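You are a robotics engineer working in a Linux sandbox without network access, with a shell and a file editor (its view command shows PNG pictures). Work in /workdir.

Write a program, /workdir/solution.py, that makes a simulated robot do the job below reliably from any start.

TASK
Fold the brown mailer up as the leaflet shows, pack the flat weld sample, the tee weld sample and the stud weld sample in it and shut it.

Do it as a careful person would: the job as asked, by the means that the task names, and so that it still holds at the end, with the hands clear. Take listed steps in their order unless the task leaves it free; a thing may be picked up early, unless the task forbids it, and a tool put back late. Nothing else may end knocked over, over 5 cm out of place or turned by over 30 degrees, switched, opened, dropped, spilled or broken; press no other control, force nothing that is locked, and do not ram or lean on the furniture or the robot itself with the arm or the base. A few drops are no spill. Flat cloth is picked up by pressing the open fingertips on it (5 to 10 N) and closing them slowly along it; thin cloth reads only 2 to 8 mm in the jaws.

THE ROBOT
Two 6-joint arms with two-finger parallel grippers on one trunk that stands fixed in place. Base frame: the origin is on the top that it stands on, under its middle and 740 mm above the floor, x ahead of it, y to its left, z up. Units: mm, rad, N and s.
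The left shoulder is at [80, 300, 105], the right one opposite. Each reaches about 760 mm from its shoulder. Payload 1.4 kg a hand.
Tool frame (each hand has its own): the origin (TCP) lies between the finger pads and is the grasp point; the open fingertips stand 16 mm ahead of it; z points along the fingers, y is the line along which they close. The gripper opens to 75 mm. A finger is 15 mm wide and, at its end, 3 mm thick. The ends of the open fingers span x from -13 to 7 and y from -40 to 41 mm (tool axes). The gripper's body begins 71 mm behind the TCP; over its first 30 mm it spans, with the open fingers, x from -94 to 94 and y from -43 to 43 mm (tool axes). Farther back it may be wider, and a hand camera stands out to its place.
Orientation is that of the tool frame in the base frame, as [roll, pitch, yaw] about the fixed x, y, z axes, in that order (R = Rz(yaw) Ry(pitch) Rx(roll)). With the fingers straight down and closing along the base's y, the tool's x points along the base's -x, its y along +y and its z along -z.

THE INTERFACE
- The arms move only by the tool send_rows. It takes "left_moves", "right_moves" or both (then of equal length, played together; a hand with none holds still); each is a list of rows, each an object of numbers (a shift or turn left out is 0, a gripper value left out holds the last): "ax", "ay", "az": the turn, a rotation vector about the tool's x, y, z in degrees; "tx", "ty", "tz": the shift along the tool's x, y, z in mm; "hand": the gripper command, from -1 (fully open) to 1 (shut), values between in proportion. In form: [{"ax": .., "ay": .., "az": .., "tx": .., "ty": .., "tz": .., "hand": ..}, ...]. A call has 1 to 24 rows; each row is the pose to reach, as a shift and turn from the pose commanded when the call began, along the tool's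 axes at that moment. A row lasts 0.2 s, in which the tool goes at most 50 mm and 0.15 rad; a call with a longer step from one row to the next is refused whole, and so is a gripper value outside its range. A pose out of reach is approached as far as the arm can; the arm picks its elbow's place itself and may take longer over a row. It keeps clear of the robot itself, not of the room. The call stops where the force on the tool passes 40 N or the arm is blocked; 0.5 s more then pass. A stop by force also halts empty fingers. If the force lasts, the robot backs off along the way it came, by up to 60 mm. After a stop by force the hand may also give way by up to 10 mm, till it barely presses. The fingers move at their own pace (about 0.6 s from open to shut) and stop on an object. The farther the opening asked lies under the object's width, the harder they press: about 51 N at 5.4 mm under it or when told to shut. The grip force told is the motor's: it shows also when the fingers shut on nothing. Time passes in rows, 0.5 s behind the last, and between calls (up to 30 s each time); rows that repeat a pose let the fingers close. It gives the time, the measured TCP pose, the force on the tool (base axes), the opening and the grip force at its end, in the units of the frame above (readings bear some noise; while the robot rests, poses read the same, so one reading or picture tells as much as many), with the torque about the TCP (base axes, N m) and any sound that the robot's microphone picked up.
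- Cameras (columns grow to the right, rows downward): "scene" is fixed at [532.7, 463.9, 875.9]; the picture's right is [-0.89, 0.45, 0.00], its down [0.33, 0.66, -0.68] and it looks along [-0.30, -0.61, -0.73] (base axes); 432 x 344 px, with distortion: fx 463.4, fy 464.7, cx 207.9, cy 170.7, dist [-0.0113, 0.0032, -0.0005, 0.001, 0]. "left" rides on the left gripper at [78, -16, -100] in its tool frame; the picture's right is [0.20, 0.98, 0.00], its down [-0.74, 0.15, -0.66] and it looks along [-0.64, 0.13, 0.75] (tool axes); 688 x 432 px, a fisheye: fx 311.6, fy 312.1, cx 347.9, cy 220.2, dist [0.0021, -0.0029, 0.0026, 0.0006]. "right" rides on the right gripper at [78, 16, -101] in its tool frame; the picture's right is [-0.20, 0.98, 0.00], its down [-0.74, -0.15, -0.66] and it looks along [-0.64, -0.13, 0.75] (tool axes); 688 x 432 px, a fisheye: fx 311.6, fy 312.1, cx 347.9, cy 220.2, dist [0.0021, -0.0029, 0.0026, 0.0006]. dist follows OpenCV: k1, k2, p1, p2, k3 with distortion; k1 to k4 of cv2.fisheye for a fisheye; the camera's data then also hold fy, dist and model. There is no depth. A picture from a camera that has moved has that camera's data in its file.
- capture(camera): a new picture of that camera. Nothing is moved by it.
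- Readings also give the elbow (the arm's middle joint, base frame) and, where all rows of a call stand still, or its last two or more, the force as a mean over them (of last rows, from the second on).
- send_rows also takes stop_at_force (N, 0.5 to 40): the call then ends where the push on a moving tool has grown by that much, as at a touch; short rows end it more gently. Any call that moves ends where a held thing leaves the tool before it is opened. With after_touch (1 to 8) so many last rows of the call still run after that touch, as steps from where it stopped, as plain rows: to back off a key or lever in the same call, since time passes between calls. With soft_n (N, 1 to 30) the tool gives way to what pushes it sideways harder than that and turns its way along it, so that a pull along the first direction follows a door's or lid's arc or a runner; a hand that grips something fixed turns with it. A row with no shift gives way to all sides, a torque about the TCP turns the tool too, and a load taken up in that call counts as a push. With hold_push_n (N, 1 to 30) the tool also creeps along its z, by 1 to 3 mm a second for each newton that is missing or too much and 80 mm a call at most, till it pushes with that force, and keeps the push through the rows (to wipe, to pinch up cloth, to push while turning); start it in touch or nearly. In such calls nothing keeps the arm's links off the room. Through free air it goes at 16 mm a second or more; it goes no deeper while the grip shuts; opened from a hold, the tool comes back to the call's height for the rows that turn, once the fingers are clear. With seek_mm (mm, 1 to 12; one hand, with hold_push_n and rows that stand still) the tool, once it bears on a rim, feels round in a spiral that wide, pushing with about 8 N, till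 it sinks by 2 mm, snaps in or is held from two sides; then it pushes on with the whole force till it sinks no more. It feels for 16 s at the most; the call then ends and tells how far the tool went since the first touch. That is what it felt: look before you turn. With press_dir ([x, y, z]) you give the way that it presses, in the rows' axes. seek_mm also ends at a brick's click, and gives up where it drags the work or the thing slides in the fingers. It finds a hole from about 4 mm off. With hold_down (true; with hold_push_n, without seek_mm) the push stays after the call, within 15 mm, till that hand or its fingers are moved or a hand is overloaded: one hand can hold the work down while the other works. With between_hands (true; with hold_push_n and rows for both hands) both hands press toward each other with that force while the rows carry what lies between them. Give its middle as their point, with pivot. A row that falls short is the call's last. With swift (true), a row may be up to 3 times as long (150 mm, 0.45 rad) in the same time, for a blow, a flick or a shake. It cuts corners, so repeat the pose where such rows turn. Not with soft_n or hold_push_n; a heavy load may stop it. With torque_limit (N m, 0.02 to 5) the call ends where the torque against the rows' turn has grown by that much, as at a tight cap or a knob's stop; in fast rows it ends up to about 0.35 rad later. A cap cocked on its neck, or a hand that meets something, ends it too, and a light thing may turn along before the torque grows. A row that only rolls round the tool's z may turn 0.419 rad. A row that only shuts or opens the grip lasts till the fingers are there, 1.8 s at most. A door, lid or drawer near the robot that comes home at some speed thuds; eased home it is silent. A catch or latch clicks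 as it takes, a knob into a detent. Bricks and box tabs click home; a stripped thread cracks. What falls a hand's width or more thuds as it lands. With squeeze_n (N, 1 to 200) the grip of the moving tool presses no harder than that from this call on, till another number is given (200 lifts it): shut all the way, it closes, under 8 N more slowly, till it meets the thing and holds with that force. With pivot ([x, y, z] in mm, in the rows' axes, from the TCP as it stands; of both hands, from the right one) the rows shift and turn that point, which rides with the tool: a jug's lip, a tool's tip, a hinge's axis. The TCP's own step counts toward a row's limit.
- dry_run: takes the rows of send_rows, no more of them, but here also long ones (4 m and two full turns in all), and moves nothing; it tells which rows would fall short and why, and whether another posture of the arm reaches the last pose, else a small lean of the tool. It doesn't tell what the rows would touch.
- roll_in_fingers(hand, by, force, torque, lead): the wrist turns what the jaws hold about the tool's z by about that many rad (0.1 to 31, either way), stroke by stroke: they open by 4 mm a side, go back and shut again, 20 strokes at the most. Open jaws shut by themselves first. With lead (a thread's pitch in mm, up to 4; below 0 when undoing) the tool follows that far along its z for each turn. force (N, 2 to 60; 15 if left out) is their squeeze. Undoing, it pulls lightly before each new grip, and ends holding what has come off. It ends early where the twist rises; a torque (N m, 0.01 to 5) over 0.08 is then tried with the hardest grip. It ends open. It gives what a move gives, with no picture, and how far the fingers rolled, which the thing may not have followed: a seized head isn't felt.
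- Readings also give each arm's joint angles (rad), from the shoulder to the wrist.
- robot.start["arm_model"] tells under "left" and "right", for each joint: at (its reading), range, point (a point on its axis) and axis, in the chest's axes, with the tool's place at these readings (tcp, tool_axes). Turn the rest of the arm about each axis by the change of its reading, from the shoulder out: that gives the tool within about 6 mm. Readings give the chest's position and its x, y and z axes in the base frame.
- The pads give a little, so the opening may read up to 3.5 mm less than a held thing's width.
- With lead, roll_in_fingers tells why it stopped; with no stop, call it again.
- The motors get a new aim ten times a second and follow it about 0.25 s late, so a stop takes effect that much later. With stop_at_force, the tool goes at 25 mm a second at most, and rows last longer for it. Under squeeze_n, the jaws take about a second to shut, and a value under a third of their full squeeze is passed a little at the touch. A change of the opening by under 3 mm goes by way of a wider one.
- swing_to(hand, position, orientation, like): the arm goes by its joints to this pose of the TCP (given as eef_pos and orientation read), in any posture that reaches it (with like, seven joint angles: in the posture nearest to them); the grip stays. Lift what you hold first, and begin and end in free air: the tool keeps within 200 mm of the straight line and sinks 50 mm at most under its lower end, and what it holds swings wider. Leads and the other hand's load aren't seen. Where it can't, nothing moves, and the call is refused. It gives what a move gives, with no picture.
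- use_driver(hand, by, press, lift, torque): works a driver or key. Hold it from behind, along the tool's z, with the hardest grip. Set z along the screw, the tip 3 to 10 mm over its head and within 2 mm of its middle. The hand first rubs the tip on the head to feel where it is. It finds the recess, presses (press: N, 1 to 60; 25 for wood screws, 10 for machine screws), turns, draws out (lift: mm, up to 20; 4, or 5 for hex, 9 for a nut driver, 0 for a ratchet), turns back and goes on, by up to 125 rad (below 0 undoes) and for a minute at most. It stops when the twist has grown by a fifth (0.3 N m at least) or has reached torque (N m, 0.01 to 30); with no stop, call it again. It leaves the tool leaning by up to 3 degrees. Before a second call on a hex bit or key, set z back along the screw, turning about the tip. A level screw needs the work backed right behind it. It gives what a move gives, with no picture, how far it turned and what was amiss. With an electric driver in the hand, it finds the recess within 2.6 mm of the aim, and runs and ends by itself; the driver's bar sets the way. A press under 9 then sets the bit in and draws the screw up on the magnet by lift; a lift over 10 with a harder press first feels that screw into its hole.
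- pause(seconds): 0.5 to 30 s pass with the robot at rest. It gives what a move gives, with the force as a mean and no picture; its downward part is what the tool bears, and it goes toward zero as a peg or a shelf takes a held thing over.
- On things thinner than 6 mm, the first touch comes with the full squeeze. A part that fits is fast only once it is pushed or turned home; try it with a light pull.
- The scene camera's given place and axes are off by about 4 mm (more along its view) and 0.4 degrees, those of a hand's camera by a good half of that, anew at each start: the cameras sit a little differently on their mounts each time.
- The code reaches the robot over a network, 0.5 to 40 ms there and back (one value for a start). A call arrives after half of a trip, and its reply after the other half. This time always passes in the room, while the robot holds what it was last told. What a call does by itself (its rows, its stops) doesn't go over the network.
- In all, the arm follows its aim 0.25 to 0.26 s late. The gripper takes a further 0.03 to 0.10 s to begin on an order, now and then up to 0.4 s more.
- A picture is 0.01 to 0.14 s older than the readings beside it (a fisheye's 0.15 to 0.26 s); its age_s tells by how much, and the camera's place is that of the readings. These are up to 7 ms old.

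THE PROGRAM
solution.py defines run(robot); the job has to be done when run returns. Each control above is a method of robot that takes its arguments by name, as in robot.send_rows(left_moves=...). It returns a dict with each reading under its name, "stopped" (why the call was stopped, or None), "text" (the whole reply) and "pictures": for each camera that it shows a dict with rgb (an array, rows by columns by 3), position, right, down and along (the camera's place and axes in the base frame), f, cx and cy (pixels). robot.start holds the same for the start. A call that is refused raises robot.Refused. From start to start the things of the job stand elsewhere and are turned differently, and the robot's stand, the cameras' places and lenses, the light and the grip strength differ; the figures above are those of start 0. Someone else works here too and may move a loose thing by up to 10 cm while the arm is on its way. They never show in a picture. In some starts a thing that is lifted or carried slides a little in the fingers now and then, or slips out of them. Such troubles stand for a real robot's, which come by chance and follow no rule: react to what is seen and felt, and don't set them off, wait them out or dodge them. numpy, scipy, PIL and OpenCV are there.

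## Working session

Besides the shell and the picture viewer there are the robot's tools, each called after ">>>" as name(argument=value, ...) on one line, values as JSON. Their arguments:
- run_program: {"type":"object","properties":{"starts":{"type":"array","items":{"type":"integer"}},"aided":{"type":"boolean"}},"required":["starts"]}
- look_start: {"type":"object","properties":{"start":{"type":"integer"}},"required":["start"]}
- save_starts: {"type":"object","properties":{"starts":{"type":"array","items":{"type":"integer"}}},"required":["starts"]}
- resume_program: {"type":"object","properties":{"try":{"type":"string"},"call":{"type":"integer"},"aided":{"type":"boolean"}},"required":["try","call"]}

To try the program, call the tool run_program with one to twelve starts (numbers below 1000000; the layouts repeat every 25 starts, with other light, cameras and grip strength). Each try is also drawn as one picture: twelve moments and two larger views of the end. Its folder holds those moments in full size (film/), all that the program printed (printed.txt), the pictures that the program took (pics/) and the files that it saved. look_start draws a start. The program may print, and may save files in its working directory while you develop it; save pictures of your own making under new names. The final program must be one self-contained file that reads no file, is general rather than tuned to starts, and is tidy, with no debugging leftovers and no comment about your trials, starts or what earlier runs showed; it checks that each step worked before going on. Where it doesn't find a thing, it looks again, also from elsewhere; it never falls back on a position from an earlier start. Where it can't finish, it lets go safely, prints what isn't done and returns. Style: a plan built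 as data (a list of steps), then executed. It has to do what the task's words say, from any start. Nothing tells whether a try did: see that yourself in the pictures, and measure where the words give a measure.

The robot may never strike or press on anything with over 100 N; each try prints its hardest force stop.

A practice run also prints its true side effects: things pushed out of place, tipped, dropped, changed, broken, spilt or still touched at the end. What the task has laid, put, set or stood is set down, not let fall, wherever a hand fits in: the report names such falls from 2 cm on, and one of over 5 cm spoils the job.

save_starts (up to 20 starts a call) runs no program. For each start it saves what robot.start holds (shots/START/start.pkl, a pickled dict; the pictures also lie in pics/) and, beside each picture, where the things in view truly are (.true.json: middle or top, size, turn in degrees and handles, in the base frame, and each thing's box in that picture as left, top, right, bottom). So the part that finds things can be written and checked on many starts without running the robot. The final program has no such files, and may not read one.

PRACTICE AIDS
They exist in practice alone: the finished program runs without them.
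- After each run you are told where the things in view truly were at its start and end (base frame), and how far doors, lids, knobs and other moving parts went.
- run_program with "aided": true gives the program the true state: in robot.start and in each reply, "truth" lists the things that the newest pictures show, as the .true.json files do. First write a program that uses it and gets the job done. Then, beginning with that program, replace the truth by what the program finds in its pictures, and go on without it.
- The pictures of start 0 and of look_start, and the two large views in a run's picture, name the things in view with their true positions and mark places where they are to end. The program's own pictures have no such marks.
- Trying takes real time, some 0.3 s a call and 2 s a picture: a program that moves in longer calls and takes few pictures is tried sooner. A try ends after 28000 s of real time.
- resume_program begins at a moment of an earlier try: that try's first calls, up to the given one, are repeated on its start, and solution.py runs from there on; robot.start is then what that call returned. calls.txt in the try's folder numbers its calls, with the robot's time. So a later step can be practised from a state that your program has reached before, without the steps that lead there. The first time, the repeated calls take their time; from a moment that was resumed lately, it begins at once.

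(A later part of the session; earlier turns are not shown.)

View /tmp/m.png

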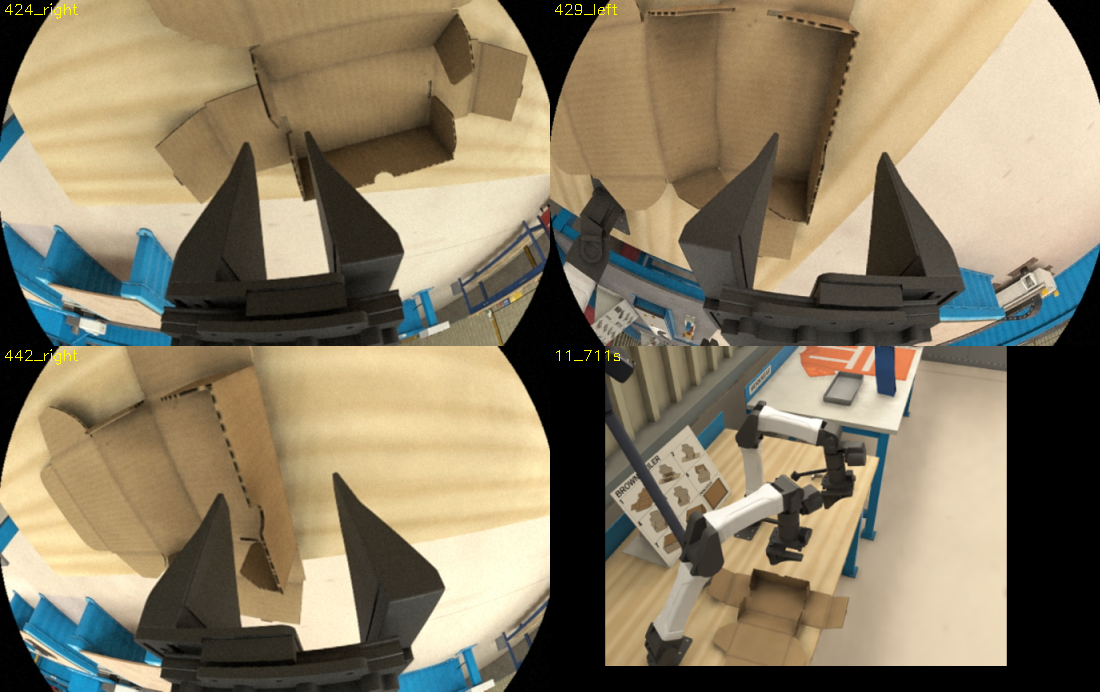

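```bash
cd /workdir; ls; wc -l src/*
```

```text
__pycache__
dev
pics
runs
shots
solution.py
src
start0
   90 src/a_geom.py
   91 src/b_box.py
  139 src/c_arm.py
  204 src/d_rig.py
   68 src/e_view.py
  397 src/f_eyes.py
  362 src/g_job.py
   21 src/h_pack.py
 1372 total
```

```bash
cd /workdir; cat src/a_geom.py src/b_box.py src/c_arm.py
```

```text
"""Fold a roll-end mailer, pack three weld samples in it and shut it."""
import re
from copy import copy
from functools import cached_property
from types import SimpleNamespace

import cv2
import numpy as np
from scipy.ndimage import maximum_filter1d
from scipy.spatial import ConvexHull
from scipy.spatial.transform import Rotation

UP = np.array([0.0, 0.0, 1.0])
HANDS = ("left", "right")


class Trouble(Exception):
    """A step did not work."""


# ---------------------------------------------------------------- geometry

def sind(a):
    return np.sin(np.radians(a))


def cosd(a):
    return np.cos(np.radians(a))


def unit(v):
    v = np.asarray(v, float)
    return v / np.linalg.norm(v)


def rotation(vector):
    return cv2.Rodrigues(np.asarray(vector, float))[0]


def turn_of(matrix):
    return Rotation.from_matrix(matrix).as_rotvec()


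def rigid(matrix=np.eye(3), point=(0, 0, 0)):
    out = np.eye(4)
    out[:3, :3], out[:3, 3] = matrix, point
    return out


def shift(x=0.0, y=0.0, z=0.0):
    return rigid(point=(x, y, z))


def turn(axis, degrees, about=(0, 0, 0)):
    matrix = rotation(unit(axis) * np.radians(degrees))
    return rigid(matrix, about - matrix @ about)


def pose(point, z, x):
    """The frame at a point with the given z axis and its x axis as near to x as can be."""
    z = unit(z)
    x = unit(x - z * np.dot(x, z))
    return rigid(np.column_stack([x, np.cross(z, x), z]), point)


def planar(x, y, yaw):
    return shift(x, y) @ turn(UP, yaw)


def inverse(frame):
    return rigid(frame[:3, :3].T, -frame[:3, :3].T @ frame[:3, 3])


def apply(frame, points):
    return np.asarray(points, float) @ frame[:3, :3].T + frame[:3, 3]


def between(a, b, part):
    matrix = a[:3, :3] @ rotation(turn_of(a[:3, :3].T @ b[:3, :3]) * part)
    return rigid(matrix, a[:3, 3] + (b[:3, 3] - a[:3, 3]) * part)


def apart(a, b):
    """Distance in mm and angle in degrees between two frames."""
    return np.linalg.norm(a[:3, 3] - b[:3, 3]), np.degrees(np.linalg.norm(turn_of(a[:3, :3].T @ b[:3, :3])))


def wrap(degrees, period=360):
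    return (degrees + period / 2) % period - period / 2


# ---------------------------------------------------------------- the mailer
# Mailer frame: origin under the middle of the floor panel, y toward the lid, z up.

CARD = 3.0


def mirrored(half):
    return half + [(-x, y) for x, y in reversed(half)]


def make_panels():
    """name: (parent, point on the crease, outward direction, outline), all in the flat blank."""
    ear = [(85, 110.4), (108, 109.2), (133, 95), (133, 59), (129, 54.4), (85, 54.4)]
    panels = {
        "floor": (None, (0, 0), (1, 0), mirrored([(88.2, -51.6), (88.2, 51.5)])),
        "front": ("floor", (0, -51.6), (0, -1), mirrored(
            [(3.5, -104), (8, -107.6), (9.5, -112.8), (86, -112.8), (86, -51.6)])),
        "back": ("floor", (0, 51.5), (0, 1), mirrored([(86, 51.5), (86, 112.4)])),
        "lid": ("back", (0, 112.4), (0, 1), mirrored([(78.5, 112.4), (78.5, 212)])),
        "tuck": ("lid", (0, 212), (0, 1), mirrored(
            [(73.3, 212), (73.3, 248), (70.6, 258), (63.3, 265.3), (53.3, 268)])),
    }
    for side, sign in (("+", 1), ("-", -1)):
        for name, parent, x, y, outline in (
                ("wing", "lid", 77.1, 171, [(77.1, 115), (92, 119), (104, 127), (118, 141), (129.6, 157),
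                                            (129.4, 186), (82, 205), (77.1, 205)]),
                ("back ear", "back", 85, 82, ear),
                ("front ear", "front", 85, -82, [(x, -y) for x, y in ear]),
                ("outer", "floor", 88.2, 0, [(88.2, -52.6), (149.3, -52.6), (149.3, 52.6), (88.2, 52.6)]),
                ("top", "outer" + side, 149.3, 0, [(149.3, -50), (156.2, -50), (156.2, 50), (149.3, 50)]),
                ("inner", "top" + side, 156.2, 0, [(156.2, -49.5), (215.5, -46.5), (215.5, -9), (218.5, -8),
                                                   (218.5, 8), (215.5, 9), (215.5, 46.5), (156.2, 49.5)])):
            panels[name + side] = (parent, (sign * x, y), (sign, 0), [(sign * a, b) for a, b in outline])
    return panels


PANELS = make_panels()
HULLS = {name: ConvexHull(panel[3]).equations for name, panel in PANELS.items()}
HINGES = [name for name in PANELS if name != "floor"]
# Crease frames: x away from the crease along the flat panel, y along the crease, z out of the inner face.
CREASE = {name: pose((*point, CARD / 2), UP, np.array([*out, 0.0])) for name, (_, point, out, _) in PANELS.items()}


def fold(degrees):
    """A fold about a crease, in that crease's frame."""
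    c, s = cosd(degrees), sind(degrees)
    return np.array([[c, 0, -s, 0], [0, 1, 0, 0], [s, 0, c, 0], [0, 0, 0, 1]])


def lineage(name):
    """The creases that a panel hangs on."""
    return [] if name == "floor" else [name] + lineage(PANELS[name][0])


class Mailer:
    """Where the mailer lies and how far each crease is folded."""

    def __init__(self, place=(0, 0, 0), angles=None):
        self.place = np.array(place, float)
        self.angles = dict.fromkeys(HINGES, 0.0) | (angles or {})
        self.frame = planar(*self.place)
        self.moved = {"floor": self.frame}
        for name in HINGES:
            self.moved[name] = self.flap(name) @ inverse(CREASE[name])
        self.panels = np.array(list(self.moved.values()))  # from the flat blank to where each panel now is

    def but(self, angles):
        return Mailer(self.place, self.angles | angles)

    def crease(self, name):
        """The crease's frame, fixed to the parent panel."""
        return self.moved[PANELS[name][0]] @ CREASE[name]

    def flap(self, name):
        """The crease's frame, fixed to the panel itself."""
        return self.crease(name) @ fold(self.angles[name])

    def distances(self, spheres, touched=()):
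        """How far spheres (x, y, z, radius) stay from each raised panel that doesn't hang on a touched crease."""
        out = {}
        for name, frame in self.moved.items():
            if name in self.raised and not set(lineage(name)) & set(touched):
                flat = apply(inverse(frame), spheres[:, :3])
                beside = (flat[:, :2] @ HULLS[name][:, :2].T + HULLS[name][:, 2]).max(1).clip(0)
                out[name] = (np.hypot(beside, flat[:, 2] - CARD / 2) - spheres[:, 3]).min() - CARD / 2
        return out

    @cached_property
    def raised(self):
        return {name for name, frame in self.moved.items() if max(PANELS[name][3] @ frame[2, :2]) + frame[2, 3] > 12}

# ---------------------------------------------------------------- the arms
# All hand poses are those of the point between the fingertips, with the tool's axes.

JOINTS = [0, 1, 3, 4, 5, 6]
FINGERTIP = shift(1.5, 0, 16)
HALF_TURN = turn(UP, 180)
STRAIGHT_ELBOW = 0.45
STIFFNESS = np.array([300, 450, 450, 11, 12, 11.0])  # N m / rad, of the joints' servos
FLEX = np.array([0, 0.5, 0, 10, 10, 10]) / 1000  # rad / N m, unseen by the motors
POLE = np.array([(0, 0, 20, 50), (0, 0, 60, 40)] + [(0, 0, z, 20) for z in range(100, 600, 30)], float)


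def hand_spheres(width, side):
    """The hand as spheres (x, y, z, radius) in the tool frame."""
    spheres = [(-80, 0, -102, 15), (10, 4 * side, -118, 8), (35, 8 * side, -113, 8), (58, 12 * side, -108, 8),
               (81, 16 * side, -103, 16)]
    spheres += [(-44, 0, z, 31) for z in (-110, -140, -172)] + [(x, 0, -76, 18) for x in (-5, -42, -78)]
    for sign in (-1, 1):
        spheres += [(x, sign * max(32, width / 2 + 20), -74, 17) for x in (-5, -42, -78)]
        spheres += [(x, sign * (width / 2 + r - 2), z, r) for x, z, r in (
            (4, 13, 3), (-2, 13, 3), (3, 5, 4), (-7, 5, 4), (2, -7, 6), (-15, -7, 6), (0, -24, 9), (-26, -24, 9),
            (-3, -45, 13), (-28, -45, 13), (-50, -50, 11))]
    return np.array(spheres, float)


def clearance(a, b):
    return (np.linalg.norm(a[:, None, :3] - b[None, :, :3], axis=2) - a[:, None, 3] - b[None, :, 3]).min()


class Arm:
    """One arm's kinematics, with the errors of its joints and its footing that the pictures have shown."""

    def __init__(self, start, name):
        model, chest = start["arm_model"][name], np.array(start["chest position"])
        self.name, self.side = name, 1 if name == "right" else -1
        self.home = np.array(model["at"])[JOINTS]
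        self.range = np.array(model["range"])[JOINTS]
        self.range[2, 0] = STRAIGHT_ELBOW
        self.points = np.array(model["point"])[JOINTS] + chest
        self.axes = np.array([unit(axis) for axis in np.array(model["axis"])[JOINTS]])
        u, _, v = np.linalg.svd(np.array(model["tool_axes"]).T)
        self.tool = rigid(u @ v, np.array(model["tcp"]) + chest)
        self.offsets, self.footing = np.zeros(6), np.eye(4)
        self.trim = np.zeros(6)
        self.joints = self.home
        self.read(start)
        self.commanded, self.goal = self.tcp, self.tip()

    def read(self, reply):
        name = self.name
        self.tcp = rigid(Rotation.from_euler("xyz", reply[name + "_orientation"]).as_matrix(),
                         reply[name + "_eef_pos"])
        self.joints = self.solve(self.tcp, np.array(reply[name + "_joint angles"])[JOINTS])[0]
        self.width = reply[name + "_width"]
        self.force = np.array(reply[name + "_contact_force"])

    def chain(self, q):
        """The tool frame, and each joint's point and axis."""
        matrix, offset, points, axes = np.eye(3), np.zeros(3), [], []
        for point, axis, angle in zip(self.points, self.axes, q - self.home):
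            points.append(matrix @ point + offset)
            axes.append(matrix @ axis)
            matrix = matrix @ rotation(axis * angle)
            offset = points[-1] - matrix @ point
        return rigid(matrix, offset) @ self.tool, np.array(points), np.array(axes)

    def solve(self, tcp, q, slack=0.4, stiff=200):
        """Joint angles near q, and up to some slack past their ends, for a tool frame; and the error left."""
        low, high = self.range[:, 0] - slack, self.range[:, 1] + slack
        low[2] = self.range[2, 0]
        for _ in range(60):
            now, points, axes = self.chain(q)
            error = np.r_[tcp[:3, 3] - now[:3, 3], stiff * turn_of(tcp[:3, :3] @ now[:3, :3].T)]
            jacobian = np.vstack([np.cross(axes, now[:3, 3] - points).T, stiff * axes.T])
            free = np.ones(6, bool)
            for _ in range(2):
                step = (jacobian * free).T @ np.linalg.solve(jacobian * free @ jacobian.T + 9 * np.eye(6), error)
                free &= ~((q <= low) & (step < 0) | (q >= high) & (step > 0))
            if np.abs(step).max() < 1e-4:
                break
            q = np.clip(q + step * min(1, 0.4 / np.abs(step).max()), low, high)
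        return q, error

    def within(self, q):
        return np.clip(q, self.range[:, 0] + 0.012, self.range[:, 1] - 0.012)

    def sag(self, q):
        """How far the links' weight bends the joints beyond their readings."""
        tcp, points, axes = self.chain(q)
        masses = ((1.3, points[1:3].mean(0), 2), (1.0, points[2:4].mean(0), 3), (0.45, points[3:5].mean(0), 4),
                  (0.4, points[5], 5), (0.8, apply(tcp, (-35, 0, -80)), 6))
        torque = np.zeros(6)
        for mass, middle, n in masses:
            torque[:n] -= 9.81e-3 * mass * np.cross(axes[:n], middle - points[:n])[:, 2]
        return FLEX * torque

    def tip(self, q=None):
        """Where the fingertips truly are at these readings."""
        q = self.joints if q is None else q
        return self.footing @ self.chain(q + self.offsets + self.sag(q))[0] @ FINGERTIP

    def readings_for(self, tip):
        """The readings at which the fingertips are at a pose, and the room left to the joints' ends."""
        tcp, q = inverse(self.footing) @ tip @ inverse(FINGERTIP), self.home.copy()
        away = tcp[:3, 3] - 200 * tcp[:3, 2] - self.points[0]
        q[0] = self.axes[0, 2] * np.arctan2(away[1], away[0])
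        now, _, axes = self.chain(q)
        q[5] = np.clip(turn_of(tcp[:3, :3] @ now[:3, :3].T) @ axes[5], -2, 2)
        q, error = self.solve(tcp, q)
        q = q - self.offsets - self.sag(q)
        return q, min(*(q - self.range[:, 0]), *(self.range[:, 1] - q), 0.5 - np.linalg.norm(error) / 2)

    def nearest(self, tip, q):
        """Readings near q for a pose, the hand leaning where a joint is at its end; and how far they miss it."""
        bend = self.offsets + self.sag(q)
        true = copy(self)
        true.home, true.tool = self.home - bend, self.tool @ FINGERTIP
        q, error = true.solve(inverse(self.footing) @ tip, self.within(q), -0.012, 15)
        return q, np.linalg.norm(error[:3])

    def lean_for(self, q, point, force):
        """How far the command has to lead the joints for the hand to push with a force at a point."""
        _, points, axes = self.chain(q)
        return np.cross(axes, point - points) @ force / 1000 / STIFFNESS

    def spheres(self, q=None, width=None):
        """The whole arm as spheres."""
        tcp, points, axes = self.chain((self.joints if q is None else q) + self.offsets)
        tcp, points = self.footing @ tcp, apply(self.footing, points)
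        hand = hand_spheres(self.width if width is None else width, self.side)
        motor = axes[4] * np.sign((points[4] - points[5]) @ axes[4])
        wrist = points[4] - motor * ((points[4] - points[5]) @ motor)
        links = [(*(wrist + 55 * motor), 34), (*(wrist + 82 * motor), 34), (*points[3], 46),
                 (*((points[3] + wrist + 50 * motor) / 2), 36), (*points[2], 48)]
        links += [(*(points[2] + (points[3] - points[2]) * part), 38) for part in (0.2, 0.4, 0.6, 0.8)]
        links += [(*(points[1] + (points[2] - points[1]) * part), 36) for part in (0.8, 0.6, 0.4, 0.2)]
        links += [(*points[1], 48), (*points[0][:2], 40, 45)]
        return np.vstack([np.c_[apply(tcp, hand[:, :3]), hand[:, 3]], links])
```

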